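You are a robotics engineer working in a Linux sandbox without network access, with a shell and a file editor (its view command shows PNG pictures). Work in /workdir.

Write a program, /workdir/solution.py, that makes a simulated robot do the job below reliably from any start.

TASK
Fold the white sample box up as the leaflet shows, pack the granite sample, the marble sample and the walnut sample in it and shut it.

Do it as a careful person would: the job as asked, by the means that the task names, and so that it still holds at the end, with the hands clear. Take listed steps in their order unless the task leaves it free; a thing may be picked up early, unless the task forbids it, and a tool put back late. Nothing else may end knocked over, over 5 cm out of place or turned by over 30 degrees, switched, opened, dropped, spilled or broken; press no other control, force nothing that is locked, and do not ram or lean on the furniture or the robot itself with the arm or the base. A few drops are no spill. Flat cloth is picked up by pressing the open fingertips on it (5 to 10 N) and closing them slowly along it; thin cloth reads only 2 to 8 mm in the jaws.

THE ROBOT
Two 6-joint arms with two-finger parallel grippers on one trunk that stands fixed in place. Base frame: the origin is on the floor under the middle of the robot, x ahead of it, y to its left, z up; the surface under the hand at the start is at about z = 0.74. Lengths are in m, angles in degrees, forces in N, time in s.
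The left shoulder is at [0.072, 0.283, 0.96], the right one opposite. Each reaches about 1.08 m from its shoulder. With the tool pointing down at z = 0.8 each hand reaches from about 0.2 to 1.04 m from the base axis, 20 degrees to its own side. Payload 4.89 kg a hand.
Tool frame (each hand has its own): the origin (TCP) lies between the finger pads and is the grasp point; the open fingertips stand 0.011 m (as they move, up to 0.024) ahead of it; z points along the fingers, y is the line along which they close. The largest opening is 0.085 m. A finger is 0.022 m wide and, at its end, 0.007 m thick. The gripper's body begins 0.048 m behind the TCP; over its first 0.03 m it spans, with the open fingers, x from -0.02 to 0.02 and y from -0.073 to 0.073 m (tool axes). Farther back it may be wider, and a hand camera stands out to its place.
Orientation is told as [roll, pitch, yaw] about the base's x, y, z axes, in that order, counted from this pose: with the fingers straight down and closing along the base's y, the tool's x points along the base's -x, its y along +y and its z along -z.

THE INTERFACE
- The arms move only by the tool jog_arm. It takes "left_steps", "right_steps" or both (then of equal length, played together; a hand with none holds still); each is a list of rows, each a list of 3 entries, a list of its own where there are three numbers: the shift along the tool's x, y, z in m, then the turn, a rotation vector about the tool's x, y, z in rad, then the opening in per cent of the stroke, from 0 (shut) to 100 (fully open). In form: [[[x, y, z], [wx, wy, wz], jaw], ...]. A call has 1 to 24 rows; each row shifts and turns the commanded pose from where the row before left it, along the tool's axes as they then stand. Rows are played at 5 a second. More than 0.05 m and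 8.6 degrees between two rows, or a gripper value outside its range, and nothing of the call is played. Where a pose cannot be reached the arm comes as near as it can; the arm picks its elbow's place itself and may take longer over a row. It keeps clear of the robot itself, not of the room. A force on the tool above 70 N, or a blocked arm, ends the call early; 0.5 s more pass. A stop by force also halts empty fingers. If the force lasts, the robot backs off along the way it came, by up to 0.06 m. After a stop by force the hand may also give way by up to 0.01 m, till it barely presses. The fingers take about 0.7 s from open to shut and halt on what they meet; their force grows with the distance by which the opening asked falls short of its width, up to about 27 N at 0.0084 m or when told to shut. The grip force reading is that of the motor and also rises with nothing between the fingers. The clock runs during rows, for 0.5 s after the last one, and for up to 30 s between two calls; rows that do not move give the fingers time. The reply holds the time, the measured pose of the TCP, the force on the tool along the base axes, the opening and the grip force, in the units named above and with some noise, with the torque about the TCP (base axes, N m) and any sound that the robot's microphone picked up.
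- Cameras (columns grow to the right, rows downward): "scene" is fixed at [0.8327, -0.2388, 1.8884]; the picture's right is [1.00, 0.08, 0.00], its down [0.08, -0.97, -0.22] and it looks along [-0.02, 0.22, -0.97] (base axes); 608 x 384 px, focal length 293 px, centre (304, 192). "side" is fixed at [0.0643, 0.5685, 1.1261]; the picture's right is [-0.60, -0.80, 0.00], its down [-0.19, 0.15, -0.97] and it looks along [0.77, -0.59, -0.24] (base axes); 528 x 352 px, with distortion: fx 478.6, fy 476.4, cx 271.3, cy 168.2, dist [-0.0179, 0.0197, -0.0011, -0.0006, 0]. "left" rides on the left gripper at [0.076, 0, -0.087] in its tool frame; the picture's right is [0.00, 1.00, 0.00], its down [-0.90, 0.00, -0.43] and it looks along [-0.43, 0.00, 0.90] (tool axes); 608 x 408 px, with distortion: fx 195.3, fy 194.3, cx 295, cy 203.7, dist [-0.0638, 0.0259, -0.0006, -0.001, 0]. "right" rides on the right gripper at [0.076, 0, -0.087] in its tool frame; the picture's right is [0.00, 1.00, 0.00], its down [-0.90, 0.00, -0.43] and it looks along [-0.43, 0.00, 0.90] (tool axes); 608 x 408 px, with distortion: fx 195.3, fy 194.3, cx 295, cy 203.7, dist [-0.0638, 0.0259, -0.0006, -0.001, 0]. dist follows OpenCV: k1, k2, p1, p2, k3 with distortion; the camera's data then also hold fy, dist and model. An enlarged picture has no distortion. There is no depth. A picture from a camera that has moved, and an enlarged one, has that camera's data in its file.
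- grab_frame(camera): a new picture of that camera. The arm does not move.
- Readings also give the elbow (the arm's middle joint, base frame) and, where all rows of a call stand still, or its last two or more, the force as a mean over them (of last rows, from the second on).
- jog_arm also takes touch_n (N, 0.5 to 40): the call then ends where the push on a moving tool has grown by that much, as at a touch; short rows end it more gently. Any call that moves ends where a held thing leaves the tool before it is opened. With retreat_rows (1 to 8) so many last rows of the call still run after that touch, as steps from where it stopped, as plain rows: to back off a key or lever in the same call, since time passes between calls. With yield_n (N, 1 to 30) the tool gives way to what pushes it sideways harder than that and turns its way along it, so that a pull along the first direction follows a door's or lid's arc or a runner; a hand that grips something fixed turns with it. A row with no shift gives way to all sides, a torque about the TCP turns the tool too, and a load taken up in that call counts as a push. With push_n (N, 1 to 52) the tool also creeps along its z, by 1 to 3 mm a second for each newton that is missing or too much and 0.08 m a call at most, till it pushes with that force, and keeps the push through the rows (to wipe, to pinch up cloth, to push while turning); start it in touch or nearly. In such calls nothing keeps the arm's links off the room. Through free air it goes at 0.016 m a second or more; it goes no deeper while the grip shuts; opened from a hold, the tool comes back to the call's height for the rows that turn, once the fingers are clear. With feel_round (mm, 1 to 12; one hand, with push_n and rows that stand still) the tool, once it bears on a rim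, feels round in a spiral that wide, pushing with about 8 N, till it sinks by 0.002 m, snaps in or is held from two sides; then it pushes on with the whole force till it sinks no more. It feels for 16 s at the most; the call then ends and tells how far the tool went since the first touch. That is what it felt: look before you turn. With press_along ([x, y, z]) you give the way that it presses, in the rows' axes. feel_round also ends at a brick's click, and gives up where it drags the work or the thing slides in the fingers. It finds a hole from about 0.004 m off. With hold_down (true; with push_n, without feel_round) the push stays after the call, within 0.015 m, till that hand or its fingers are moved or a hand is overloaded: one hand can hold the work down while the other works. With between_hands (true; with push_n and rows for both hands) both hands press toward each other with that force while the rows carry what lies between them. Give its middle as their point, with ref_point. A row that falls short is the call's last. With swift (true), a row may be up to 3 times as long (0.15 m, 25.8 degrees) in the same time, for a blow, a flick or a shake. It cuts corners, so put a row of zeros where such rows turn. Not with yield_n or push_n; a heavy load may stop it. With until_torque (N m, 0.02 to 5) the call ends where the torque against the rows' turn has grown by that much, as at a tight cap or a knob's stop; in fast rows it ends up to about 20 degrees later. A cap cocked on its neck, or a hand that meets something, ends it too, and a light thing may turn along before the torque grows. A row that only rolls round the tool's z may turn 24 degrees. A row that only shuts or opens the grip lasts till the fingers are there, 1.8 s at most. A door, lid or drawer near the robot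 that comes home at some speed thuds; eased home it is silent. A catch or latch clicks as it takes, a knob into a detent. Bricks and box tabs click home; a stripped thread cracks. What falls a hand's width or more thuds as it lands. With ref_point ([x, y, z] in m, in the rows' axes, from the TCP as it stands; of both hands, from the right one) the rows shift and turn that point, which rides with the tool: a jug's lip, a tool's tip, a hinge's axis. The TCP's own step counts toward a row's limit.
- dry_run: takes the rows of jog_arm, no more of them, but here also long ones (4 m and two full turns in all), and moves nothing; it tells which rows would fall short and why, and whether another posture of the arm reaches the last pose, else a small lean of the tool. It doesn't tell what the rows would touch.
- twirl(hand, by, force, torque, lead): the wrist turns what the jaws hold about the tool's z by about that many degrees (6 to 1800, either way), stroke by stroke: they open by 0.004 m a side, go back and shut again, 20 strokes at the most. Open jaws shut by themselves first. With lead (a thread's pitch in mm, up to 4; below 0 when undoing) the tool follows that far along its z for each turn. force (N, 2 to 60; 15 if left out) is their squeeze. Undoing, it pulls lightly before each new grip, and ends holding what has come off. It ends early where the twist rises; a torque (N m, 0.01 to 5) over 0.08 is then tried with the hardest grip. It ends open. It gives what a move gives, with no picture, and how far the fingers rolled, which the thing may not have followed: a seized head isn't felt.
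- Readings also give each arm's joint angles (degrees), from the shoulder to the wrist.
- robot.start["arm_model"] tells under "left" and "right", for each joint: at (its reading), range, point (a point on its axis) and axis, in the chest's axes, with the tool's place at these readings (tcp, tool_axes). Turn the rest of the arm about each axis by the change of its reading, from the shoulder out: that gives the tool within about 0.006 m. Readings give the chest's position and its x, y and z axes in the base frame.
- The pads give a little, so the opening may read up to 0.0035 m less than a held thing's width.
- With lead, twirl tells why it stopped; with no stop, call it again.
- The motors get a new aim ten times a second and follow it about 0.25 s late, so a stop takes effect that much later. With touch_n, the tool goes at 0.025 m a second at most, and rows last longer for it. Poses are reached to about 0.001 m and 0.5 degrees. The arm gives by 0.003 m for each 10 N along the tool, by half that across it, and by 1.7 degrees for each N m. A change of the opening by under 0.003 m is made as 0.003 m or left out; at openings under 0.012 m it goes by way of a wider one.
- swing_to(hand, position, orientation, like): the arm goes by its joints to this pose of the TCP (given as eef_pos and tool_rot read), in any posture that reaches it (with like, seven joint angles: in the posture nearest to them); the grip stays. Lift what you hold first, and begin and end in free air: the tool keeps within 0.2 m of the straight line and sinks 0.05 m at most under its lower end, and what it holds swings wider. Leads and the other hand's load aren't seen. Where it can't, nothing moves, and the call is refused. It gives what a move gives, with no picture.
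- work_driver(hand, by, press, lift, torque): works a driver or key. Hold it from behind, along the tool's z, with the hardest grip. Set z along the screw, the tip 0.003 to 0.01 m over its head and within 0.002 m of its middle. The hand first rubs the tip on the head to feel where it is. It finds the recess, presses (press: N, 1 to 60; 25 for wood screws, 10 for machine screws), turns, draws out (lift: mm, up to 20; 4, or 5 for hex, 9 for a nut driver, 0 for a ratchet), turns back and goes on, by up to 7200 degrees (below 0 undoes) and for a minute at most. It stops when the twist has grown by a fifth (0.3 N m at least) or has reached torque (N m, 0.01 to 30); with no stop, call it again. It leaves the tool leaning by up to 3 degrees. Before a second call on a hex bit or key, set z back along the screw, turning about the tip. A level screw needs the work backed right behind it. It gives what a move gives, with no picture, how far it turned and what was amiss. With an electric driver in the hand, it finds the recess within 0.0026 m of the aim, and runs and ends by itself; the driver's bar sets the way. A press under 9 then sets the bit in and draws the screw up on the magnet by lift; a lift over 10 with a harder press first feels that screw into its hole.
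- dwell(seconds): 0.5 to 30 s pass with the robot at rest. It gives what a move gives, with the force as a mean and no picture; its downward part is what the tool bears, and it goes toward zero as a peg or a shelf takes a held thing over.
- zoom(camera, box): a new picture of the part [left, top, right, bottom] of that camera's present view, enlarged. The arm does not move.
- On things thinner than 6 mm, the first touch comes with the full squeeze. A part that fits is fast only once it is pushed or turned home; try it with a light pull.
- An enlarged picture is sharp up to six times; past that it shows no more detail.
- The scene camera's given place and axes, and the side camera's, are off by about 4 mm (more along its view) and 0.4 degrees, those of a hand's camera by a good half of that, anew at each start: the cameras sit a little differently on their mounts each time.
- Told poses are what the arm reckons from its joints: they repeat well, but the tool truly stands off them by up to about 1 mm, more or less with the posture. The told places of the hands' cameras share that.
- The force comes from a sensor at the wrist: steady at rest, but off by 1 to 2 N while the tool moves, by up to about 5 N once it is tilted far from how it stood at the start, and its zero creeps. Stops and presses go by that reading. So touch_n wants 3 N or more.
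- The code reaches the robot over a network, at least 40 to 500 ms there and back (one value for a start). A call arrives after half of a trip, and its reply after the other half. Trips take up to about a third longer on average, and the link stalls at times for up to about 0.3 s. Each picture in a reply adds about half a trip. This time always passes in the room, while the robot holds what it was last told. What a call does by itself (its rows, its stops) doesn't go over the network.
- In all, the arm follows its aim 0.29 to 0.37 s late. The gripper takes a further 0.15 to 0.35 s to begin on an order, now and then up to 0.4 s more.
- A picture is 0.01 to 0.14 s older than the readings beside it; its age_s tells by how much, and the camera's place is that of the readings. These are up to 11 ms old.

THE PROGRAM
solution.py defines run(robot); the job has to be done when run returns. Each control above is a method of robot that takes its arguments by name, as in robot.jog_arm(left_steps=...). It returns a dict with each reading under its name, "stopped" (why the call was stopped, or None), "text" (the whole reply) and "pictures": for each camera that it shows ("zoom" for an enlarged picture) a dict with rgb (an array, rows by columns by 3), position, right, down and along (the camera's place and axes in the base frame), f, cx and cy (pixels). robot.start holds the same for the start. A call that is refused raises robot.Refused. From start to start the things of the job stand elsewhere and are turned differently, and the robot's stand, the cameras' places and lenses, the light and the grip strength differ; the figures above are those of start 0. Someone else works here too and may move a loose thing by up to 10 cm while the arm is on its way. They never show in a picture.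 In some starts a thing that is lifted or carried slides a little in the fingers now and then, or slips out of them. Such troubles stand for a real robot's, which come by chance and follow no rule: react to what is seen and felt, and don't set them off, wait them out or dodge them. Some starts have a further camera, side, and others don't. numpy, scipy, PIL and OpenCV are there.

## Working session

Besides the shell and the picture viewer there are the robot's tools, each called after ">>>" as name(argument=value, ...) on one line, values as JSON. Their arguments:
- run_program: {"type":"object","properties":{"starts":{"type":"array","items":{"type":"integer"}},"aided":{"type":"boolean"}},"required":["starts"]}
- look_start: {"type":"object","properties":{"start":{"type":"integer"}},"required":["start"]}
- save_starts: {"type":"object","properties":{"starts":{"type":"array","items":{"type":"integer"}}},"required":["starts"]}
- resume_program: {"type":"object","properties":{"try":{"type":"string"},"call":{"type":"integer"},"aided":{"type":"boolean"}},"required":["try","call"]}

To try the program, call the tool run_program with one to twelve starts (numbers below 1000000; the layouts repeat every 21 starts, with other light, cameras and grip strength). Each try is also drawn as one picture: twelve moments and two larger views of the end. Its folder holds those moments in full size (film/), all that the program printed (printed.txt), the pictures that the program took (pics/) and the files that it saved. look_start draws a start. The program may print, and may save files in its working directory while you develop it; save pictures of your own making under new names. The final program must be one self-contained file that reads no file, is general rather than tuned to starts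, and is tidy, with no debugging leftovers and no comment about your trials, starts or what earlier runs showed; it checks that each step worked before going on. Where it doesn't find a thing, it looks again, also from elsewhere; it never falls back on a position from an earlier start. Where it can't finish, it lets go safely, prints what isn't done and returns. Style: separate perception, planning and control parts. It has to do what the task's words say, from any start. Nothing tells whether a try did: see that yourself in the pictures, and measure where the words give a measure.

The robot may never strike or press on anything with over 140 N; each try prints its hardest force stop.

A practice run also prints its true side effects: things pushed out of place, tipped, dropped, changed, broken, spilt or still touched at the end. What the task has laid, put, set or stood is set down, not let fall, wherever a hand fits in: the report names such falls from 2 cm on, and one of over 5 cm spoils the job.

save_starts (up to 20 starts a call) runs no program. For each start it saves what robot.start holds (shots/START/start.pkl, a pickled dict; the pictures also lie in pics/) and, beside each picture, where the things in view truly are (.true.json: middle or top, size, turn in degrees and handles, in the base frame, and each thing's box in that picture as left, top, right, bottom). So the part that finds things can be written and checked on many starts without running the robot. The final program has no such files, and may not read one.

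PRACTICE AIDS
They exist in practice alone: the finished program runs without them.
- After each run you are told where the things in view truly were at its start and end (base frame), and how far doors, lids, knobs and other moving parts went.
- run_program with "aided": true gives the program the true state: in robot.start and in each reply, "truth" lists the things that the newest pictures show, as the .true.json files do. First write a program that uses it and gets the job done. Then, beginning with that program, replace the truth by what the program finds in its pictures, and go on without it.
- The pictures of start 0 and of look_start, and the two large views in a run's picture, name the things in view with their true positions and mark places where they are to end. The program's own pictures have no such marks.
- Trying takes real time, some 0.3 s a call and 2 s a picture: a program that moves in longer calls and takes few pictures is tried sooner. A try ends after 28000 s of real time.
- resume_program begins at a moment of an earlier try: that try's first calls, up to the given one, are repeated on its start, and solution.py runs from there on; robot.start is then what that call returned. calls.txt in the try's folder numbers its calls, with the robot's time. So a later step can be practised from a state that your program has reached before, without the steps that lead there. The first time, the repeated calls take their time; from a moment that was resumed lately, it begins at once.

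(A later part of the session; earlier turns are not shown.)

```bash
cd /workdir; cat src/4_control.py; cat src/dev_log.py; cat src/dev_truth.py
```

```text
# ======================================================================================
# Control
# ======================================================================================

TOOL_DOWN = np.diag([-1.0, 1.0, -1.0])
STROKE = 85.0
STIFFNESS = 2.2  # N for each mm that a fingertip is pressed on


class Rig:
    """Moves the hands through waypoints: poses, or pairs of a pose and an opening."""

    def __init__(self, robot):
        self.robot, self.reading = robot, robot.start
        self.aim = {hand: self.pose(hand) for hand in HANDS}
        self.opening = {hand: min(STROKE, self.width(hand)) for hand in HANDS}
        self.held = dict.fromkeys(HANDS)
        self.clicks = 0

    def pose(self, hand):
        turn = Rotation.from_euler('xyz', self.reading[hand + '_tool_rot'], degrees=True)
        return pose(turn.as_matrix() @ TOOL_DOWN, 1000 * np.array(self.reading[hand + '_eef_pos']))

    def width(self, hand):
        return 1000 * self.reading[hand + '_gripper_width']

    def force(self, hand):
        return np.array(self.reading[hand + '_contact_force'])

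    def note(self, reply):
        self.reading = reply
        self.clicks += sum(line.count('click') for line in reply['text'].splitlines() if 'heard' in line)
        for hand, least in self.held.items():
            if least and self.width(hand) < least:
                self.held[hand] = None
                raise Fault(f'the {hand} hand lost what it held')

    def _track(self, hand, waypoints, step, turn):
        last, opening, track = self.aim[hand], self.opening[hand], []
        for goal in waypoints if isinstance(waypoints, list) else [waypoints]:
            if isinstance(goal, tuple):
                goal, opening = goal
            way = goal[:3, 3] - last[:3, 3]
            twist = Rotation.from_matrix(last[:3, :3].T @ goal[:3, :3]).as_rotvec()
            count = int(np.ceil(max(norm(way) / step, np.degrees(norm(twist)) / turn, 1) - 1e-6))
            for part in np.arange(1, count + 1) / count:
                turned = last[:3, :3] @ Rotation.from_rotvec(twist * part).as_matrix()
                track.append((pose(turned, last[:3, 3] + way * part), opening))
            last = goal
        return track

    def _rows(self, hand, track):
        last, rows = self.aim[hand], []
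        for goal, opening in track:
            step, last = inv(last) @ goal, goal
            rows.append([(step[:3, 3] / 1000).tolist(), Rotation.from_matrix(step[:3, :3]).as_rotvec().tolist(),
                         float(np.clip(100 * opening / STROKE, 0, 100))])
        return rows

    def _after_stop(self, moved, stopped):
        """A stop makes both hands aim where they stand; a hand that was pressing has to press again."""
        for hand in HANDS:
            aim = self.aim[hand]
            if hand in moved or stopped:
                self.aim[hand] = self.pose(hand)
            if hand not in moved and 1.5 < norm(aim[:3, 3] - self.aim[hand][:3, 3]) < 20:
                self.robot.jog_arm(**{hand + '_steps': self._rows(hand, self._track(hand, aim, 5, 8))})
                self.aim[hand] = aim

    def move(self, paths, step=40.0, turn=8.0, touch=None):
        """Plays a path for each hand in paths; tells whether a touch of that many N ended it."""
        tracks = {hand: self._track(hand, path, step, turn) for hand, path in paths.items()}
        length = max(map(len, tracks.values()))
        for track in tracks.values():
            track += track[-1:] * (length - len(track))
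        done = restarts = 0
        while done < length:
            call = {'touch_n': touch} if touch else {}
            for hand, track in tracks.items():
                part = track[done:done + 24]
                call[hand + '_steps'] = self._rows(hand, part)
                self.aim[hand], self.opening[hand] = part[-1]
            reply = self.reading = self.robot.jog_arm(**call)
            short = 'out of reach' in reply['text'] or 'would meet' in reply['text']
            if short or reply['stopped']:
                self._after_stop(tracks, reply['stopped'])
            self.note(reply)
            if short:
                raise Fault('a pose was out of reach')
            if not reply['stopped']:
                done += 24
            elif 'left the tool' in reply['text'] and restarts < 12:
                # Card that springs off a finger is reported like this, too; note() has checked the grip.
                row = re.search(r'stopped in row (\d+)', reply['text'])
                done += (int(row.group(1)) if row else len(part)) - 1
                restarts += 1
            elif touch:
                return True
            else:
                raise Fault(reply['stopped'])
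        return False

    def go(self, hand, path, **how):
        return self.move({hand: path}, **how)

    def ease(self, hand, path, limit=12):
        """Moves slowly where nothing should be in the way."""
        if self.go(hand, path, step=5, touch=limit):
            raise Fault(f'the {hand} hand met something')

    def rise(self, hand, height):
        self.go(hand, shift(z=height) @ self.aim[hand])

    def reaches(self, hand, poses):
        track = self._track(hand, poses, np.inf, 120.0)
        return 'short' not in self.robot.dry_run(**{hand + '_steps': self._rows(hand, track)})['text']

    def set_opening(self, hand, opening):
        self.go(hand, [(self.aim[hand], opening)] * 2)

    def grasp(self, hand, least, most):
        """Shuts the fingers on a thing of about known thickness and watches the grip from now on."""
        self.set_opening(hand, 0)
        if not least <= self.width(hand) <= most:
            raise Fault(f'the {hand} hand missed its grip')
        self.held[hand] = least

    def release(self, hand, opening):
        self.held[hand] = None
        self.set_opening(hand, opening)

    def press(self, hand, contact, force):
        """Sets the shut fingertips down where they should make contact and presses on."""
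        self.go(hand, [(shift(z=100) @ contact, 0), shift(z=35) @ contact])
        if not self.go(hand, shift(z=-18) @ contact, step=4, touch=5):
            raise Fault(f'the {hand} hand found nothing to press on')
        if self.aim[hand][2, 3] > contact[2, 3] + 8:
            raise Fault(f'the {hand} hand met something')
        self.go(hand, shift(z=-max(0, force - self.force(hand)[2]) / STIFFNESS) @ self.aim[hand], step=4)

    def lift_off(self, *hands):
        self.move({hand: shift(z=20) @ self.aim[hand] for hand in hands}, step=10)
        self.move({hand: shift(z=100) @ self.aim[hand] for hand in hands})

    def wait(self, seconds):
        self.note(self.robot.dwell(seconds=seconds))




# ================= dev only
import pickle, traceback, time as _time
np.set_printoptions(precision=1, suppress=True, linewidth=200)
_TR = open('trace.txt', 'w'); _LOG = open('log.txt', 'w'); _print = print
def print(*a, **k):
    _print(*a, **k, file=_LOG); _LOG.flush()
_NAMES = {'right side':'side_r','left side':'side_l','right front ear':'ear_fr','left front ear':'ear_fl','right back ear':'ear_br','left back ear':'ear_bl','front wall':'front','wall top':'rim','inner wall':'inner','back wall':'back','lid':'lid','right lid wing':'wing_r','left lid wing':'wing_l','lid flap':'flap'}
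class Spy:
    def __init__(s, robot):
        s.r = robot; s.start = robot.start; s.Refused = robot.Refused; s.T = {}; s.n = 0; s.t = 0; s.pics = []; s.take(robot.start); s.shown = {}; s.stamp = {}
    def take(s, r):
        s.t = r.get('time', s.t)
        for t in r.get('truth') or []:
            n = t['name'].replace('white sample box ', ''); s.T[_NAMES.get(n, n)] = dict(t, t=s.t)
        if 'left_eef_pos' in r and r.get('text'):
            for l in r['text'].split('\n'):
                if not l.startswith(('time','left_','right_','chest','left joints allow','right joints allow','taken')) and 'as much as was asked' not in l and 'so far' not in l and 'left the tool' not in l and 'push on the tool had grown' not in l and 'touch' not in l: print('   NOTE', s.n, s.t, l[:170])
        return r
    def __getattr__(s, k):
        def f(**kw):
            r = getattr(s.r, k)(**kw); s.n += 1; s.take(r)
            if k in ('grab_frame', 'zoom') and kw['camera'] in HANDS:
                p = dict(r['pictures']['zoom' if k == 'zoom' else kw['camera']]); p['png'] = cv2.imencode('.png', p.pop('rgb'))[1]; p['hand'] = kw['camera']; s.pics.append(p)
            if k in ('jog_arm', 'dwell'):
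                fr = __import__('sys')._getframe(); w = []
                while fr:
                    if isinstance(fr.f_locals.get('self'), Job): w.append(f'{fr.f_code.co_name}:{fr.f_lineno}')
                    fr = fr.f_back
                _TR.write(f"{s.n} {s.t} {w[:1]} " + ' '.join(f"{h[0]}{'*' if h + '_steps' in kw else ' '} p={1000 * np.array(r[h + '_eef_pos'])} F={np.array(r[h + '_contact_force'])} w={1000 * r[h + '_gripper_width']:.1f}/{r[h + '_grip_force']:.0f}" for h in HANDS) + f" {(r['stopped'] or '')[11:62]}\n"); _TR.flush()
            if k == 'dry_run' and 'short' in r['text']: print('   DRY', r['text'][:150])
            return r
        return f
    def box(s, guess=None):
        b = s.T.get('white sample box')
        if b is None: return None
        c = 1000 * np.array(b['centre']); yaw = b['yaw']; num = den = 0
        a = {k: s.T[k]['now'] for k in CREASES if k in s.T and s.T[k]['t'] > s.t - 3}
        for k in ('front', 'back', 'side_r', 'side_l'):
            if k in a and 'pivot' in s.T[k]:
                d = 1000 * np.array(s.T[k]['pivot']) - c; num += wrap(bearing(d) - bearing(CREASES[k][2]) - yaw); den += 1
        return Box([c[0], c[1], (yaw + num / (den + 1)) % 360], {**(guess.angles if guess else {}), **a})
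    def samples(s):
        return {n: np.array([*(1000 * np.array(s.T[n + ' sample']['centre'][:2])), s.T[n + ' sample']['yaw'] + 90]) for n in SAMPLES if n + ' sample' in s.T}
    def changed(s, b):
        c = {k: v for k, v in b.angles.items() if abs(v - s.shown.get(k, 0)) > 1.5}; s.shown.update(c)
        return ' '.join(f'{k}={v:.0f}' for k, v in c.items())
    def dump(s, kind, **kw):
        with open('data.pkl', 'ab') as f: pickle.dump(dict(kind=kind, n=s.n, pics=s.pics, truth=s.T, t=s.t, **kw), f)
        s.pics = []
def _logged(job, spy):
    steps = job.steps()
    def wrapstep(what, step):
        def f():
            print(f'== {what} call {spy.n} t={spy.t}'); return step()
        return what, f
    job.steps = lambda: [wrapstep(*s) for s in steps[FIRST:LAST]]
FIRST, LAST = 0, 99
class TruthEyes(Eyes):
    def table_edge(s, views): return Edge(600., 0.)
    def find_blank(s, views):
        b = s.robot.box(); print('blank', b.place); s.robot.dump('survey', box=(b.place, b.angles), samples=s.robot.samples()); return b
    def find_samples(s, views, box, edge):
        S = {n: p for n, p in s.robot.samples().items() if np.abs(apply(inv(box.pose), [p[0], p[1], 750])[:2]).max() > 100}
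        print('samples', S)
        if s.robot.pics: s.robot.dump('samples', box=(box.place, box.angles), samples=s.robot.samples())
        return S
    def fit_sample(s, views, name, place):
        p = s.robot.samples()[name]; print('sample', name, p); s.robot.dump('sample', name=name, guess=place, samples=s.robot.samples()); return p
    def fit_box(s, views, guess, free):
        b = s.robot.box(guess); print(f'  box {s.robot.n} t={s.robot.t}', b.place, 'tilt', s.robot.T['white sample box']['tilt'], s.robot.changed(b))
        s.robot.dump('box', guess=(guess.place, guess.angles), free=free, box=(b.place, b.angles), samples=s.robot.samples()); return b
def run(robot):
    spy = Spy(robot); job = Job(spy); job.eyes = TruthEyes(spy); _logged(job, spy)
    try:
        if FIRST:
            job.edge = Edge(600., 0.); spy.grab_frame(camera='scene'); job.box = spy.box(); job.samples = job.eyes.find_samples([], job.box, None)
            job.packed = [n for n in SAMPLES if n not in job.samples]
        job.run()
    except Fault as e:
        print('FAULT', e, spy.n, spy.t, [l.strip() for l in traceback.format_exc().split('\n') if ', in ' in l][2:5])
        for h in HANDS: print(h, job.rig.pose(h)[:3, 3], job.rig.force(h), job.rig.width(h))
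        spy.grab_frame(camera='scene'); b = spy.box(); print(b.place, spy.T['white sample box']['tilt'], spy.changed(b), spy.samples())
```

```bash
cd /workdir; cat src/5_job.py
```

```text
# ======================================================================================
# The job
# ======================================================================================

CARD_GRIP = (1.0, 6.0)
SIDES = ('side_r', 'side_l')
FRONT_EARS, BACK_EARS = ('ear_fr', 'ear_fl'), ('ear_br', 'ear_bl')
FRONT = ('front', 'rim', 'inner')
TUCKS = ('wing_l', 'wing_r', 'flap')
RAISED = 72.0  # a crease that rests at this angle or more counts as folded
CREEP = 10.0  # seconds for which an overbent crease is held, so that it takes a set
VIEWS = {'right': (50, 22, 340), 'left': (-55, 32, 380)}


class Job:
    def __init__(self, robot):
        self.rig, self.eyes = Rig(robot), Eyes(robot)
        self.box = self.edge = None
        self.samples, self.packed = {}, []

    # ---- looking

    def look(self, poses, points=None):
        self.rig.move({hand: [(there, STROKE)] + [there] * 2 for hand, there in poses.items()})
        return [self.eyes.view(hand, self.rig.pose(hand), points) for hand in poses]

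    def park(self, *hands):
        self.rig.move({hand: PARK[hand] for hand in hands or HANDS})

    def survey(self):
        """Finds the table's edge, the blank and the samples, and calibrates the hands' cameras."""
        self.rig.move({hand: shift(z=max(0, 1050 - self.rig.aim[hand][2, 3])) @ self.rig.aim[hand] for hand in HANDS})
        views = self.look({'right': viewing(np.array([780, -300, TABLE]), 0, 8, 440),
                           'left': viewing(np.array([850, 130, TABLE]), 0, 14, 440)})
        self.edge = self.eyes.table_edge(views)
        self.box = self.eyes.find_blank(views)
        self.samples = self.eyes.find_samples(views, self.box, self.edge)

    def measure(self, *free, middle=(0, 0, 0)):
        """Updates the box's place and the named creases from a picture of each hand."""
        target = self.box.point(*middle)
        views = self.look({hand: viewing(target, *VIEWS[hand]) for hand in HANDS}, self.eyes.extent(self.box, middle))
        self.box = self.eyes.fit_box(views, self.box, free)
        return self.box

    def unfolded(self, names):
        return [name for name in names if self.box.angles[name] < RAISED]

    # ---- folding

    def drag_blank(self, goal):
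        """Drags the blank under two fingertips, a little too far because they slip."""
        rig, box = self.rig, self.box
        error = np.append((goal - box.place)[:2], wrap(goal[2] - box.place[2]))
        route = route_blank(box, goal + error * [0.15, 0.1, 0.3], self.samples.values(), self.edge)
        spots = {'left': box.point(0, -125, CARD), 'right': box.point(-30, 230, CARD)}
        self.park()
        for hand, heading in (('left', -60), ('right', 75)):
            rig.press(hand, pressing(spots[hand], heading), 10)
        motions = [on_table(*place) @ inv(box.pose) for place in route]
        rig.move({hand: [shift(*(apply(motion, spot) - spot)) @ rig.aim[hand] for motion in motions]
                  for hand, spot in spots.items()})
        self.box = box.moved(goal)
        rig.lift_off(*HANDS)

    def bring_to_edge(self, goal):
        """Gets the blank near enough to its place for the near side wall to overhang the table's edge."""
        for _ in range(5):
            error = self.measure(*SIDES, middle=(0, 60, 0)).place - goal
            if -35 < error[0] < 25 and abs(error[1]) < 35 and abs(wrap(error[2])) < 7:
                return
            self.drag_blank(goal)
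        raise Fault('the blank does not slide to the edge')

    def raise_sides(self):
        """The left hand creases the near wall and tips the box up by it; the right hand takes the far wall."""
        rig, goal, top, tip = self.rig, folding_place(self.samples.values(), self.edge), 147, 65
        self.bring_to_edge(goal)
        box = self.box
        self.park()

        def near(angle, gap=23):
            return pinching(box.folded(side_r=angle), 'side_r', -30, gap, 40)

        def far(angle, tipped, gap=15):
            return self.edge.tipped(tipped) @ pinching(box.folded(side_l=angle), 'side_l', 50, gap, 0, -1)

        rest = box.angles['side_r']
        rig.go('left', [(near(90, 200), 55), shift(-30) @ near((90 + rest) / 2, 130), near(rest, 70)])
        rig.ease('left', near(rest))
        rig.grasp('left', *CARD_GRIP)
        box = self.box = box.moved(goal)
        rig.go('left', near(rest), step=5, turn=1)
        rig.go('left', [near(angle) for angle in np.linspace(rest, top, 24)[1:]])
        self.box = box.folded(side_r=85)
        rig.wait(CREEP + 2)
        rig.go('left', [near(angle) for angle in np.linspace(top, 86, 10)])
        tipping = [self.edge.tipped(angle) @ near(86) for angle in np.linspace(0, tip, 12)]
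        rig.go('left', tipping)
        rest = box.angles['side_l']
        try:
            rig.go('right', [(far(rest, tip, 110), STROKE), far(rest, tip, 80)])
            rig.ease('right', far(rest, tip))
            rig.grasp('right', *CARD_GRIP)
        except Fault:
            self.back_off('right')
            if rig.held['left']:
                rig.go('left', tipping[::-1])
            raise
        rig.release('left', 34)
        rig.go('left', [self.edge.tipped(tip) @ near(86, 90), shift(z=150) @ self.edge.tipped(tip) @ near(86, 120)])
        rig.go('right', [far(rest + (75 - rest) * part, tip * (1 - part)) for part in np.linspace(0, 1, 14)[1:]])
        rig.go('right', [far(angle, 0) for angle in np.linspace(75, top, 14)[1:]])
        self.box = box.folded(side_r=85, side_l=87, **dict.fromkeys(FRONT_EARS + BACK_EARS, -9))
        rig.wait(CREEP + 2)
        rig.go('right', [far(angle, 0) for angle in np.linspace(top, 88, 10)])
        rig.release('right', 30)
        rig.rise('right', 150)
        self.measure(*SIDES, *FRONT_EARS, *BACK_EARS)
        if self.unfolded(SIDES):
            raise Fault('a side wall does not stand')

    def fold_ears(self, names, hand, holder, spot):
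        rig = self.rig
        self.park()
        rig.press(holder, holding_down(holder, self.box.point(*spot, CARD)), 20)
        for name in self.unfolded(names):
            box, camera = self.box, -1 if name.endswith('r') else 1
            rest = box.angles[name]
            rig.go(hand, [(ear_pinch(box, name, rest, camera, 70), 38), ear_pinch(box, name, rest, camera, 35)])
            rig.ease(hand, ear_pinch(box, name, rest, camera))
            rig.grasp(hand, *CARD_GRIP)
            rig.go(hand, [ear_pinch(box, name, angle, camera) for angle in np.linspace(rest, 145, 22)[1:]])
            self.box = box.folded(**{name: 85})
            rig.wait(CREEP)
            rig.go(hand, [ear_pinch(box, name, angle, camera) for angle in np.linspace(145, 85, 9)[1:]])
            rig.release(hand, 25)
            rig.go(hand, ear_pinch(box, name, 85, camera, 70))
        rig.rise(hand, 60)
        rig.lift_off(holder)
        self.measure(*names)
        if self.unfolded(names):
            raise Fault('an ear does not stay in')

    def fold_front_ears(self):
        self.fold_ears(FRONT_EARS, 'left', 'right', (-10, 30))

    def fold_back_ears(self):
        self.fold_ears(BACK_EARS, 'right', 'left', (0, -20))

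    def roll_front_wall(self):
        """Hooks the overhanging corner, raises the wall, rolls it over the ears and clicks its tabs home."""
        rig, box, u = self.rig, self.box, 40
        self.park()
        rig.press('right', holding_down('right', box.point(-10, 30, CARD)), 20)
        rig.go('left', [rolling(box, 84, 0, 0, 50, 0, offset=(25, 80)), rolling(box, 84, 0, 0, 50, 0, offset=(18, 25))])
        rig.ease('left', [rolling(box, 84, 0, 0, 50, 0, offset=(14, -6)), rolling(box, 84, 0, 0, 50, 0, offset=(0, -6))])
        rig.go('left', [rolling(box, 84 - 0.9 * max(0, a - 15), a, min(a, 12), 50, 0) for a in range(0, 66, 5)])
        rig.go('left', [rolling(box, u, 68, 12, 48, 20), rolling(box, u, 72, 12, 47, 45)]
               + [rolling(box, u, front, 12, 45, 45) for front in (76, 80, 85, 90)])
        rig.go('left', [rolling(box, u, 90, bend, np.interp(bend, [45, 90], [45, 28]), 45) for bend in range(20, 91, 7)])
        rig.go('left', [rolling(box, u, 90, bend, np.interp(bend, [90, 135], [28, 12]),
                                reach=np.interp(bend, [110, 150], [30, 36])) for bend in range(98, 156, 8)])
        self.box = box.folded(front=90, rim=82, inner=97, side_r=90, side_l=90, ear_fr=90, ear_fl=90)
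        clicks = rig.clicks
        for height in (14, 10, 18, 10, 14, 10):
            for tilt, lift in ((12, 1), (6, 1), (-4, 0), (-12, -2), (0, -2)):
                rig.go('left', [(rocking(box, u, tilt, height + lift), 0)] * 2)
            if rig.clicks > clicks:
                break
        rig.release('left', 22)
        rig.go('left', rocking(box, u, 0, 70))
        rig.rise('left', 60)
        rig.lift_off('right')
        self.measure(*FRONT)
        if rig.clicks == clicks:
            raise Fault('the tabs did not click home')

    def turn_lid_to_robot(self):
        """Swings the tray round by its front wall, so that the lid overhangs the table's edge."""
        rig, box, goal = self.rig, self.box, self.edge.place(130, -180, 90)
        start = np.append(box.place[:2], goal[2] + wrap(box.place[2] - goal[2]))
        grip = fingertips_at(np.array([0, -EAR_V, 22]), axes(-Z, X))
        self.park()
        rig.go('right', [(shift(z=70) @ box.pose @ grip, 38), shift(z=35) @ box.pose @ grip])
        rig.ease('right', box.pose @ grip)
        rig.grasp('right', 5, 15)
        rig.go('right', [on_table(*place) @ grip for place in np.linspace(start, goal, 22)[1:]])
        self.box = box.moved(goal)
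        rig.release('right', 25)
        rig.rise('right', 100)
        self.measure('back', middle=(0, 100, 0))

    def crease_tuck(self, name, hand, top, lean, flip, lid_angles=None):
        """Overbends a wing or the flap, so that it rests at about a right angle."""
        rig, box = self.rig, self.box
        rest = box.angles[name]

        def grip(angle, gap=17):
            part = min(1.0, (angle - rest) / (100 - rest)) if lid_angles else 0
            lid = {key: box.angles[key] + (value - box.angles[key]) * part for key, value in (lid_angles or {}).items()}
            return pinching(box.folded(**lid, **{name: angle}), name, 0, gap, lean, flip)

        rig.go(hand, [(shift(z=40) @ grip(rest, 90), 68), grip(rest, 60)])
        rig.ease(hand, grip(rest))
        rig.grasp(hand, *CARD_GRIP)
        rig.go(hand, [grip(angle) for angle in np.linspace(rest, top, 24)[1:]])
        self.box = box.folded(**{name: 88})
        rig.wait(CREEP)
        rig.go(hand, [grip(angle) for angle in np.linspace(top, 90, 9)[1:]])
        rig.release(hand, 34)
        rig.go(hand, grip(90, 90))
        rig.rise(hand, 80)

    def raise_back_wall(self):
        """Lifts the lid by a wing till the back wall stands, and lets it sink again."""
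        rig, box = self.rig, self.box
        rest = box.angles['back']

        def grip(angle, gap=15):
            return pinching(box.folded(back=angle), 'wing_l', 0, gap, -20)

        self.park()
        rig.press('left', holding_down('left', box.point(-10, -20, CARD)), 20)
        rig.go('right', [(grip(rest + 40, 100), 60), grip(rest, 70)])
        rig.ease('right', grip(rest))
        rig.grasp('right', *CARD_GRIP)
        rig.go('right', [grip(angle) for angle in np.linspace(rest, 92, 20)[1:]])
        self.box = box.folded(back=36)
        rig.wait(CREEP)
        rig.go('right', [grip(angle) for angle in np.linspace(92, 42, 10)[1:]])
        rig.release('right', 42)
        rig.go('right', grip(42, 90))
        rig.rise('right', 100)
        rig.lift_off('left')
        self.measure_lid()

    def measure_lid(self):
        return self.measure('back', 'lid', *TUCKS, middle=(0, 130, 40))

    def fold_tucks(self):
        rig = self.rig
        for name in self.unfolded(TUCKS):
            self.park()
            if name == 'flap':
                self.crease_tuck(name, 'left', 151, 20, -1, {'back': 30, 'lid': 3})
            else:
                hand, holder, u = ('right', 'left', 30) if name == 'wing_l' else ('left', 'right', -30)
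                rig.press(holder, holding_down(holder, self.box.point(u, -55, CARD)), 20)
                self.crease_tuck(name, hand, 149, -22, 1)
                self.park(hand)
                rig.lift_off(holder)
            self.measure_lid()
        if self.unfolded(TUCKS):
            raise Fault('a wing or the flap does not stay up')

    # ---- packing

    def obstacles(self, name):
        others = [sample_outline(place) for other, place in self.samples.items() if other != name]
        tray = [self.box.point(u, v)[:2] for u in np.linspace(-100, 100, 11) for v in np.linspace(-104, 104, 11)]
        return np.vstack(others + [tray])

    def locate(self, name):
        views = self.look({'left': viewing(np.array([850, 130, TABLE]), -15, 14, 440)})
        self.samples = self.eyes.find_samples(views, self.box, self.edge)
        if name not in self.samples:
            raise Fault(f'the {name} sample is not in sight')
        return self.samples[name]

    def slide_sample(self, name):
        rig, place = self.rig, self.samples[name]
        way = next(slides(place, self.obstacles(name), self.edge), None)
        if way is None:
            raise Fault(f'there is no room to draw the {name} sample nearer')
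        heading = bearing(place[:2] - LEFT_ARM_BASE) - 8
        rig.press('left', pressing(np.append(place[:2], TABLE + SAMPLE[2]), heading, 48), 8)
        rig.go('left', shift(*way[:2]) @ rig.aim['left'], step=8)
        rig.lift_off('left')

    def pack(self, name):
        rig = self.rig
        self.park('right')
        for _ in range(4):
            place = self.locate(name)
            grip = sample_grip(place, outward(place))
            if grip_opening(place, self.obstacles(name)) and rig.reaches('left', [grip @ shift(z=-100), shift(z=70) @ grip, grip]):
                break
            self.slide_sample(name)
        for _ in range(4):
            views = self.look({'left': sample_grip(place, outward(place)) @ shift(z=-100)})
            seen, place = place, self.eyes.fit_sample(views, name, place)
            if norm((place - seen)[:2]) < 10:
                break
        self.samples[name] = place
        opening = grip_opening(place, self.obstacles(name))
        if not opening:
            raise Fault(f'there is no room for the fingers beside the {name} sample')
        grip = sample_grip(place, outward(place))
        u, v, turn = PLACES[len(self.packed)]
        goal = np.append(self.box.point(u, v)[:2], self.box.place[2] + turn)
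        put = shift(z=CARD) @ sample_grip(goal, outward(goal))
        rig.go('left', [(grip @ shift(z=-60), opening), grip @ shift(z=-30)], step=20)
        rig.ease('left', grip)
        rig.grasp('left', 40, 48)
        rig.go('left', [shift(z=60) @ grip, shift(z=57) @ put], step=25)
        rig.go('left', shift(z=-1) @ put, step=5, touch=6)
        rig.release('left', 56)
        rig.rise('left', 90)
        self.packed.append(name)

    # ---- shutting

    def shut(self):
        """Swings the lid over with a fingertip, draws the flap in behind the front wall and presses it home."""
        rig, box = self.rig, self.measure_lid()
        back, start = box.angles['back'], box.angles['back'] + box.angles['lid']
        self.park()
        rig.go('right', [(shift(z=60) @ lid_push(box, back, start, -150, 15), 0), lid_push(box, back, start, -140, 18)])
        rig.go('right', lid_push(box, back, start, -70, 18), step=20)
        rig.go('right', [lid_push(box, np.interp(slope, [start, 80, 140], [back, 65, 90]), slope)
                         for slope in np.linspace(start, 145, 34)[1:]])
        self.box = box.folded(back=89, lid=91)
        rig.go('right', [straddling(box, 155, 0, 0)] + [straddling(box, 160, opening, 0) for opening in (0, 12, 24, 36, 46)])
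        rig.go('right', [straddling(box, 162, 46, tilt) for tilt in (8, 16, 24, 28)])
        rig.go('right', [straddling(box, 163, *grip) for grip in ((40, 30), (35, 33), (31, 36), (31, 36))])
        rig.ease('right', [straddling(box, slope, 31, 36 - 0.7 * (slope - 163)) for slope in (165, 167, 169, 171, 172)])
        rig.go('right', [straddling(box, 172, 42, tilt) for tilt in (25, 16, 8, 0, -6)]
               + [straddling(box, 173, opening, -6) for opening in (30, 15, 0, 0)])
        rig.ease('right', [straddling(box, slope, 0, 0) for slope in (175, 178, 181)])
        rig.wait(3)
        rig.lift_off('right')
        self.measure('back', 'lid')
        if self.box.angles['back'] + self.box.angles['lid'] < 176:
            raise Fault('the lid does not stay shut')

    # ---- the whole

    def back_off(self, hand):
        rig = self.rig
        if rig.held[hand] or rig.width(hand) > 1:
            rig.release(hand, min(STROKE, rig.width(hand) + 20))
        rig.go(hand, rig.aim[hand] @ shift(z=-60), step=15)
        rig.rise(hand, max(0, 1000 - rig.aim[hand][2, 3]))

    def steps(self):
        return ([('find the things', self.survey), ('raise the side walls', self.raise_sides),
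                 ('fold the front ears in', self.fold_front_ears), ('roll the front wall over', self.roll_front_wall),
                 ('fold the back ears in', self.fold_back_ears), ('turn the box', self.turn_lid_to_robot),
                 ('raise the back wall', self.raise_back_wall), ('fold the wings and the flap', self.fold_tucks)]
                + [(f'pack the {name} sample', lambda name=name: self.pack(name)) for name in SAMPLES]
                + [('shut the box', self.shut)])

    def run(self):
        for what, step in self.steps():
            step()
        self.park()


def run(robot):
    Job(robot).run()
```

```bash
cd /workdir; ls runs/035_start2; sed -n '/^7[0-9] /,/^125 /p' runs/035_start2/trace.txt | cut -c1-220
```

```text
calls.txt
data.pkl
film
film.png
log.txt
pics
printed.txt
solution.py
trace.txt
70 204.1 ['fold_ears:660'] l  p=[ 725.6 -148.7  916.5] F=[ 0.7 -1.6 -0.3] w=24.9/0 r* p=[ 675.9 -294.8  879.6] F=[-1.9 -0.9 -0.8] w=0.0/16 
71 208.9 ['look:544'] l* p=[ 594.5 -148.7 1006.5] F=[ 1.3 -2.4  0.2] w=85.2/0 r* p=[ 628.6 -294.7  987.9] F=[-0.5  0.  -0.7] w=85.2/0 
74 214.2 ['park:548'] l* p=[ 420.   680.6 1050.6] F=[ 0.4 -1.5  0.2] w=85.2/0 r* p=[ 499.2 -550.2 1048.8] F=[ 0.3 -0.2 -0.2] w=85.2/0 
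75 217.7 ['roll_front_wall:675'] l  p=[ 419.9  681.  1050.1] F=[ 0.1 -1.2  0.3] w=85.2/0 r* p=[ 676.  -295.6  804.4] F=[-1.6 -0.6  0. ] w=0.0/16 
76 220.5 ['roll_front_wall:675'] l  p=[ 420.3  680.9 1049.9] F=[ 0.5 -1.4  0.2] w=85.2/0 r* p=[ 676.6 -296.6  769. ] F=[-1.6 -0.7  0.4] w=0.0/10 row 11 (right hand): the force on the tool changed 
77 221.8 ['roll_front_wall:675'] l  p=[ 419.7  681.2 1050.3] F=[ 0.3 -1.4  0.1] w=85.2/0 r* p=[ 676.6 -296.7  768.5] F=[-6.7  0.4 19.7] w=0.0/10 
78 226.6 ['roll_front_wall:676'] l* p=[578.8 -28.5 769.7] F=[ 1.5 -2.5  1.1] w=0.0/14 r  p=[ 676.7 -296.7  768.5] F=[-6.4  0.9 20.2] w=0.0/10 
79 229.4 ['roll_front_wall:677'] l* p=[579.3 -46.5 738.8] F=[ 1.1 -2.7  0.9] w=0.0/14 r  p=[ 676.8 -296.8  768.5] F=[-5.8  0.2 19.6] w=0.0/10 
80 232.9 ['roll_front_wall:678'] l* p=[624.5 -99.6 827.8] F=[ 0.3 -1.2  0.7] w=0.0/14 r  p=[ 677.1 -296.8  768.5] F=[-5.3  0.8 19.2] w=0.0/10 
81 234.8 ['roll_front_wall:679'] l* p=[ 623.7 -121.   817.2] F=[ 1.4 -0.8  0.6] w=45.3/0 r  p=[ 677.1 -296.9  768.5] F=[-5.1  0.6 19.3] w=0.0/10 
82 237.6 ['roll_front_wall:681'] l* p=[ 624.3 -155.2  804.2] F=[0.  0.2 7.1] w=46.8/2 r  p=[ 677.  -296.8  768.6] F=[-3.7 -0.1 19. ] w=0.0/10 
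83 240.7 ['roll_front_wall:682'] l* p=[ 624.1 -157.7  778.6] F=[ 0.9 -1.7  1.8] w=27.3/3 r  p=[ 677.  -296.8  769. ] F=[-1.8 -0.5  1.8] w=0.0/10 row 8 (left hand): the held thing left the tool; th
84 241.8 ['roll_front_wall:682'] l  p=[ 624.1 -157.7  778.8] F=[ 2.4 -3.7  0.7] w=27.3/3 r* p=[ 677.1 -296.9  768.5] F=[-7.3  1.4 23.1] w=0.0/10 
85 242.6 ['roll_front_wall:682'] l* p=[ 624.8 -157.5  777.1] F=[-0.4 -2.5  4.4] w=26.4/2 r  p=[ 677.1 -296.9  768.5] F=[-6.9  1.3 23.1] w=0.0/10 
86 244.0 ['roll_front_wall:688'] l* p=[ 625.6 -151.2  778.9] F=[-0.3 -1.2  0.2] w=14.4/19 r  p=[ 677.5 -296.9  769. ] F=[-1.6 -1.1  2. ] w=0.0/10 row 2 (left hand): the held thing left the tool; th
87 245.1 ['roll_front_wall:688'] l  p=[ 625.6 -151.2  778.9] F=[ 3.3 -0.5  0.5] w=14.4/20 r* p=[ 677.4 -296.9  768.5] F=[-5.   0.4 23.3] w=0.0/10 
88 245.9 ['roll_front_wall:688'] l* p=[ 625.5 -151.1  778.9] F=[ 5.3 -6.8  0.2] w=14.7/20 r  p=[ 677.4 -296.9  768.5] F=[-5.1  0.7 23.6] w=0.0/10 
89 247.0 ['roll_front_wall:688'] l* p=[ 625.7 -152.4  779.4] F=[ 6.1 -5.3  0. ] w=12.0/19 r  p=[ 677.5 -296.9  768.5] F=[-4.9  0.4 23.3] w=0.0/10 
90 248.2 ['roll_front_wall:688'] l* p=[ 625.7 -154.8  779.1] F=[1.9 5.7 1.2] w=9.9/20 r  p=[ 677.4 -296.9  768.5] F=[-4.1  0.5 23. ] w=0.0/10 
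91 249.3 ['roll_front_wall:688'] l* p=[ 625.3 -157.1  778.4] F=[-2.  12.   7.4] w=14.1/20 r  p=[ 677.5 -297.9  768.3] F=[-3.5 -0.9 22.4] w=0.0/10 
92 250.6 ['roll_front_wall:688'] l* p=[ 625.2 -154.9  778.4] F=[ 1.6 -0.5  2.5] w=9.3/20 r  p=[ 677.5 -298.   768.3] F=[-4.4 -1.5 23.4] w=0.0/10 
93 251.9 ['roll_front_wall:688'] l* p=[ 625.1 -152.8  778.2] F=[ 4.9 -8.8  4.7] w=14.7/20 r  p=[ 677.5 -298.   768.3] F=[-4.4 -0.8 23.3] w=0.0/10 
94 252.9 ['roll_front_wall:688'] l* p=[ 625.3 -153.6  778. ] F=[ 4.8 -6.3  4.1] w=11.7/20 r  p=[ 677.5 -297.9  768.3] F=[-4.3 -0.9 23.3] w=0.0/10 
95 254.2 ['roll_front_wall:688'] l* p=[ 625.  -155.7  777.5] F=[1.  5.4 6.3] w=9.9/20 r  p=[ 677.5 -297.9  768.3] F=[-3.3 -0.5 22.7] w=0.0/10 
96 255.3 ['roll_front_wall:688'] l* p=[ 625.3 -157.   776.6] F=[-2.9 10.8 11.8] w=14.4/20 r  p=[ 677.6 -298.   768.3] F=[-3.1 -1.  22. ] w=0.0/10 
97 256.6 ['roll_front_wall:688'] l* p=[ 625.2 -154.8  776.1] F=[ 0.7 -0.8  7.5] w=9.3/20 r  p=[ 677.6 -298.1  768.3] F=[-3.9 -2.1 22.7] w=0.0/10 
98 257.9 ['roll_front_wall:688'] l* p=[ 623.8 -151.7  777.6] F=[  6.1  -8.5 -10.9] w=14.7/19 r  p=[ 677.3 -296.8  768.4] F=[-6.7  2.2 25.3] w=0.0/10 
99 258.9 ['roll_front_wall:688'] l* p=[ 623.8 -152.4  777.7] F=[  3.8  -5.2 -10.3] w=11.7/20 r  p=[ 677.4 -296.6  768.3] F=[-6.1  2.8 24.1] w=0.0/10 
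100 260.2 ['roll_front_wall:688'] l* p=[ 624.  -155.   779.4] F=[ 1.3  3.2 -6.1] w=9.6/20 r  p=[ 677.5 -297.   768.8] F=[-5.4  1.1 26.2] w=0.0/9 
101 261.2 ['roll_front_wall:688'] l* p=[ 624.4 -157.3  777.6] F=[-1.1  7.5 -2.6] w=14.1/21 r  p=[ 678.  -298.   768.3] F=[-3.9 -3.2 23.4] w=0.0/10 
102 262.5 ['roll_front_wall:688'] l* p=[ 624.4 -155.3  778.7] F=[ 1.9 -3.5 -5.4] w=9.3/20 r  p=[ 678.  -298.1  768.3] F=[-3.8 -2.4 24.3] w=0.0/10 
103 263.8 ['roll_front_wall:688'] l* p=[ 624.6 -152.9  778.7] F=[-0.5 -9.1  4.9] w=14.7/20 r  p=[ 678.  -298.   768.3] F=[-3.3 -2.6 23.6] w=0.0/10 
104 264.8 ['roll_front_wall:688'] l* p=[ 624.5 -153.8  778.7] F=[ 1.6 -6.6  3.3] w=11.7/20 r  p=[ 678.  -298.   768.3] F=[-3.2 -1.3 23.5] w=0.0/10 
105 266.1 ['roll_front_wall:688'] l* p=[ 624.7 -156.1  778.1] F=[-2.7  5.8  6.9] w=9.9/20 r  p=[ 678.  -298.   768.3] F=[-2.7 -2.4 23. ] w=0.0/10 
106 267.1 ['roll_front_wall:688'] l* p=[ 624.8 -157.3  777.1] F=[-4.7 10.8 11.3] w=14.1/20 r  p=[ 678.1 -298.   768.3] F=[-2.7 -3.4 22.9] w=0.0/10 
107 268.4 ['roll_front_wall:688'] l* p=[ 624.8 -155.3  776.9] F=[-1.3  1.3  7.5] w=9.3/20 r  p=[ 678.1 -298.1  768.3] F=[-2.8 -2.9 23.6] w=0.0/10 
108 269.6 ['roll_front_wall:688'] l* p=[ 624.5 -152.1  777.3] F=[ 4.1 -9.9 -0.2] w=14.7/19 r  p=[ 677.8 -297.4  768.3] F=[-4.5 -0.3 24.8] w=0.0/10 
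109 270.8 ['roll_front_wall:688'] l* p=[ 624.6 -153.1  777.5] F=[ 3.4 -7.3 -0.8] w=11.7/20 r  p=[ 677.8 -297.3  768.3] F=[-4.3  0.3 24.6] w=0.0/11 
110 272.1 ['roll_front_wall:688'] l* p=[ 624.5 -155.1  777.7] F=[0.  5.3 0. ] w=9.9/20 r  p=[ 677.8 -297.4  768.3] F=[-4.  -0.7 23.9] w=0.0/10 
111 273.2 ['roll_front_wall:688'] l* p=[ 624.7 -156.9  777.2] F=[-2.2  9.6  1.8] w=14.1/20 r  p=[ 677.9 -297.8  768.3] F=[-2.7 -2.7 22.7] w=0.0/10 
112 274.5 ['roll_front_wall:688'] l* p=[ 624.8 -155.   777.7] F=[1.5 0.6 1. ] w=9.3/20 r  p=[ 678.  -298.1  768.4] F=[-3.4 -2.  23.7] w=0.0/10 
113 275.8 ['roll_front_wall:688'] l* p=[ 624.5 -152.7  777.4] F=[ 5.  -8.3  4.6] w=14.7/20 r  p=[ 678.  -298.1  768.4] F=[-3.3 -1.5 24.3] w=0.0/10 
114 276.8 ['roll_front_wall:688'] l* p=[ 624.6 -153.7  777.8] F=[ 3.5 -5.   3.6] w=12.0/20 r  p=[ 678.  -298.   768.4] F=[-3.7 -2.  23.9] w=0.0/10 
115 278.3 ['roll_front_wall:688'] l* p=[ 624.8 -155.9  777.4] F=[-0.7  6.6  6.7] w=9.6/19 r  p=[ 678.  -298.   768.4] F=[-2.8 -2.6 23.1] w=0.0/10 
116 279.3 ['roll_front_wall:688'] l* p=[ 624.8 -157.1  776.4] F=[-2.  13.8 11.8] w=14.1/19 r  p=[ 678.  -298.1  768.4] F=[-2.1 -2.  22.9] w=0.0/10 
117 280.6 ['roll_front_wall:688'] l* p=[ 624.8 -155.2  775.5] F=[1.1 0.3 4.5] w=9.3/19 r  p=[ 678.1 -298.2  768.4] F=[-2.8 -2.5 23.8] w=0.0/10 
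118 282.9 ['roll_front_wall:691'] l* p=[ 624.1 -155.6  776.7] F=[ 0.4 -2.9  1.7] w=22.8/1 r  p=[ 678.1 -298.2  768.4] F=[-2.8 -2.  23.6] w=0.0/11 
119 283.9 ['roll_front_wall:692'] l* p=[ 624.6 -153.8  834. ] F=[ 0.5 -0.8 -0.5] w=22.5/0 r  p=[ 678.1 -298.   768.4] F=[-2.7 -1.8 23.2] w=0.0/10 
120 285.0 ['roll_front_wall:693'] l* p=[ 625.  -153.2  894.4] F=[ 0.2 -1.  -0.6] w=22.5/0 r  p=[ 678.1 -298.   768.4] F=[-2.7 -1.3 22.9] w=0.0/10 
121 286.0 ['roll_front_wall:694'] l  p=[ 625.4 -153.5  893.5] F=[ 0.6 -0.8 -0.5] w=22.5/0 r* p=[ 677.1 -296.1  778.6] F=[-1.8 -0.8 -0.9] w=0.0/16 
122 287.3 ['roll_front_wall:694'] l  p=[ 625.4 -153.6  893.5] F=[-0.1 -0.8 -0.2] w=22.5/0 r* p=[ 676.5 -297.2  879.5] F=[-1.2 -0.6 -0.7] w=0.0/16 
123 292.1 ['look:544'] l* p=[ 595.2 -149.  1005.6] F=[ 1.2 -1.5 -0.2] w=85.2/0 r* p=[ 629.8 -295.   986.7] F=[-0.5  0.3 -0.5] w=84.9/0 
```

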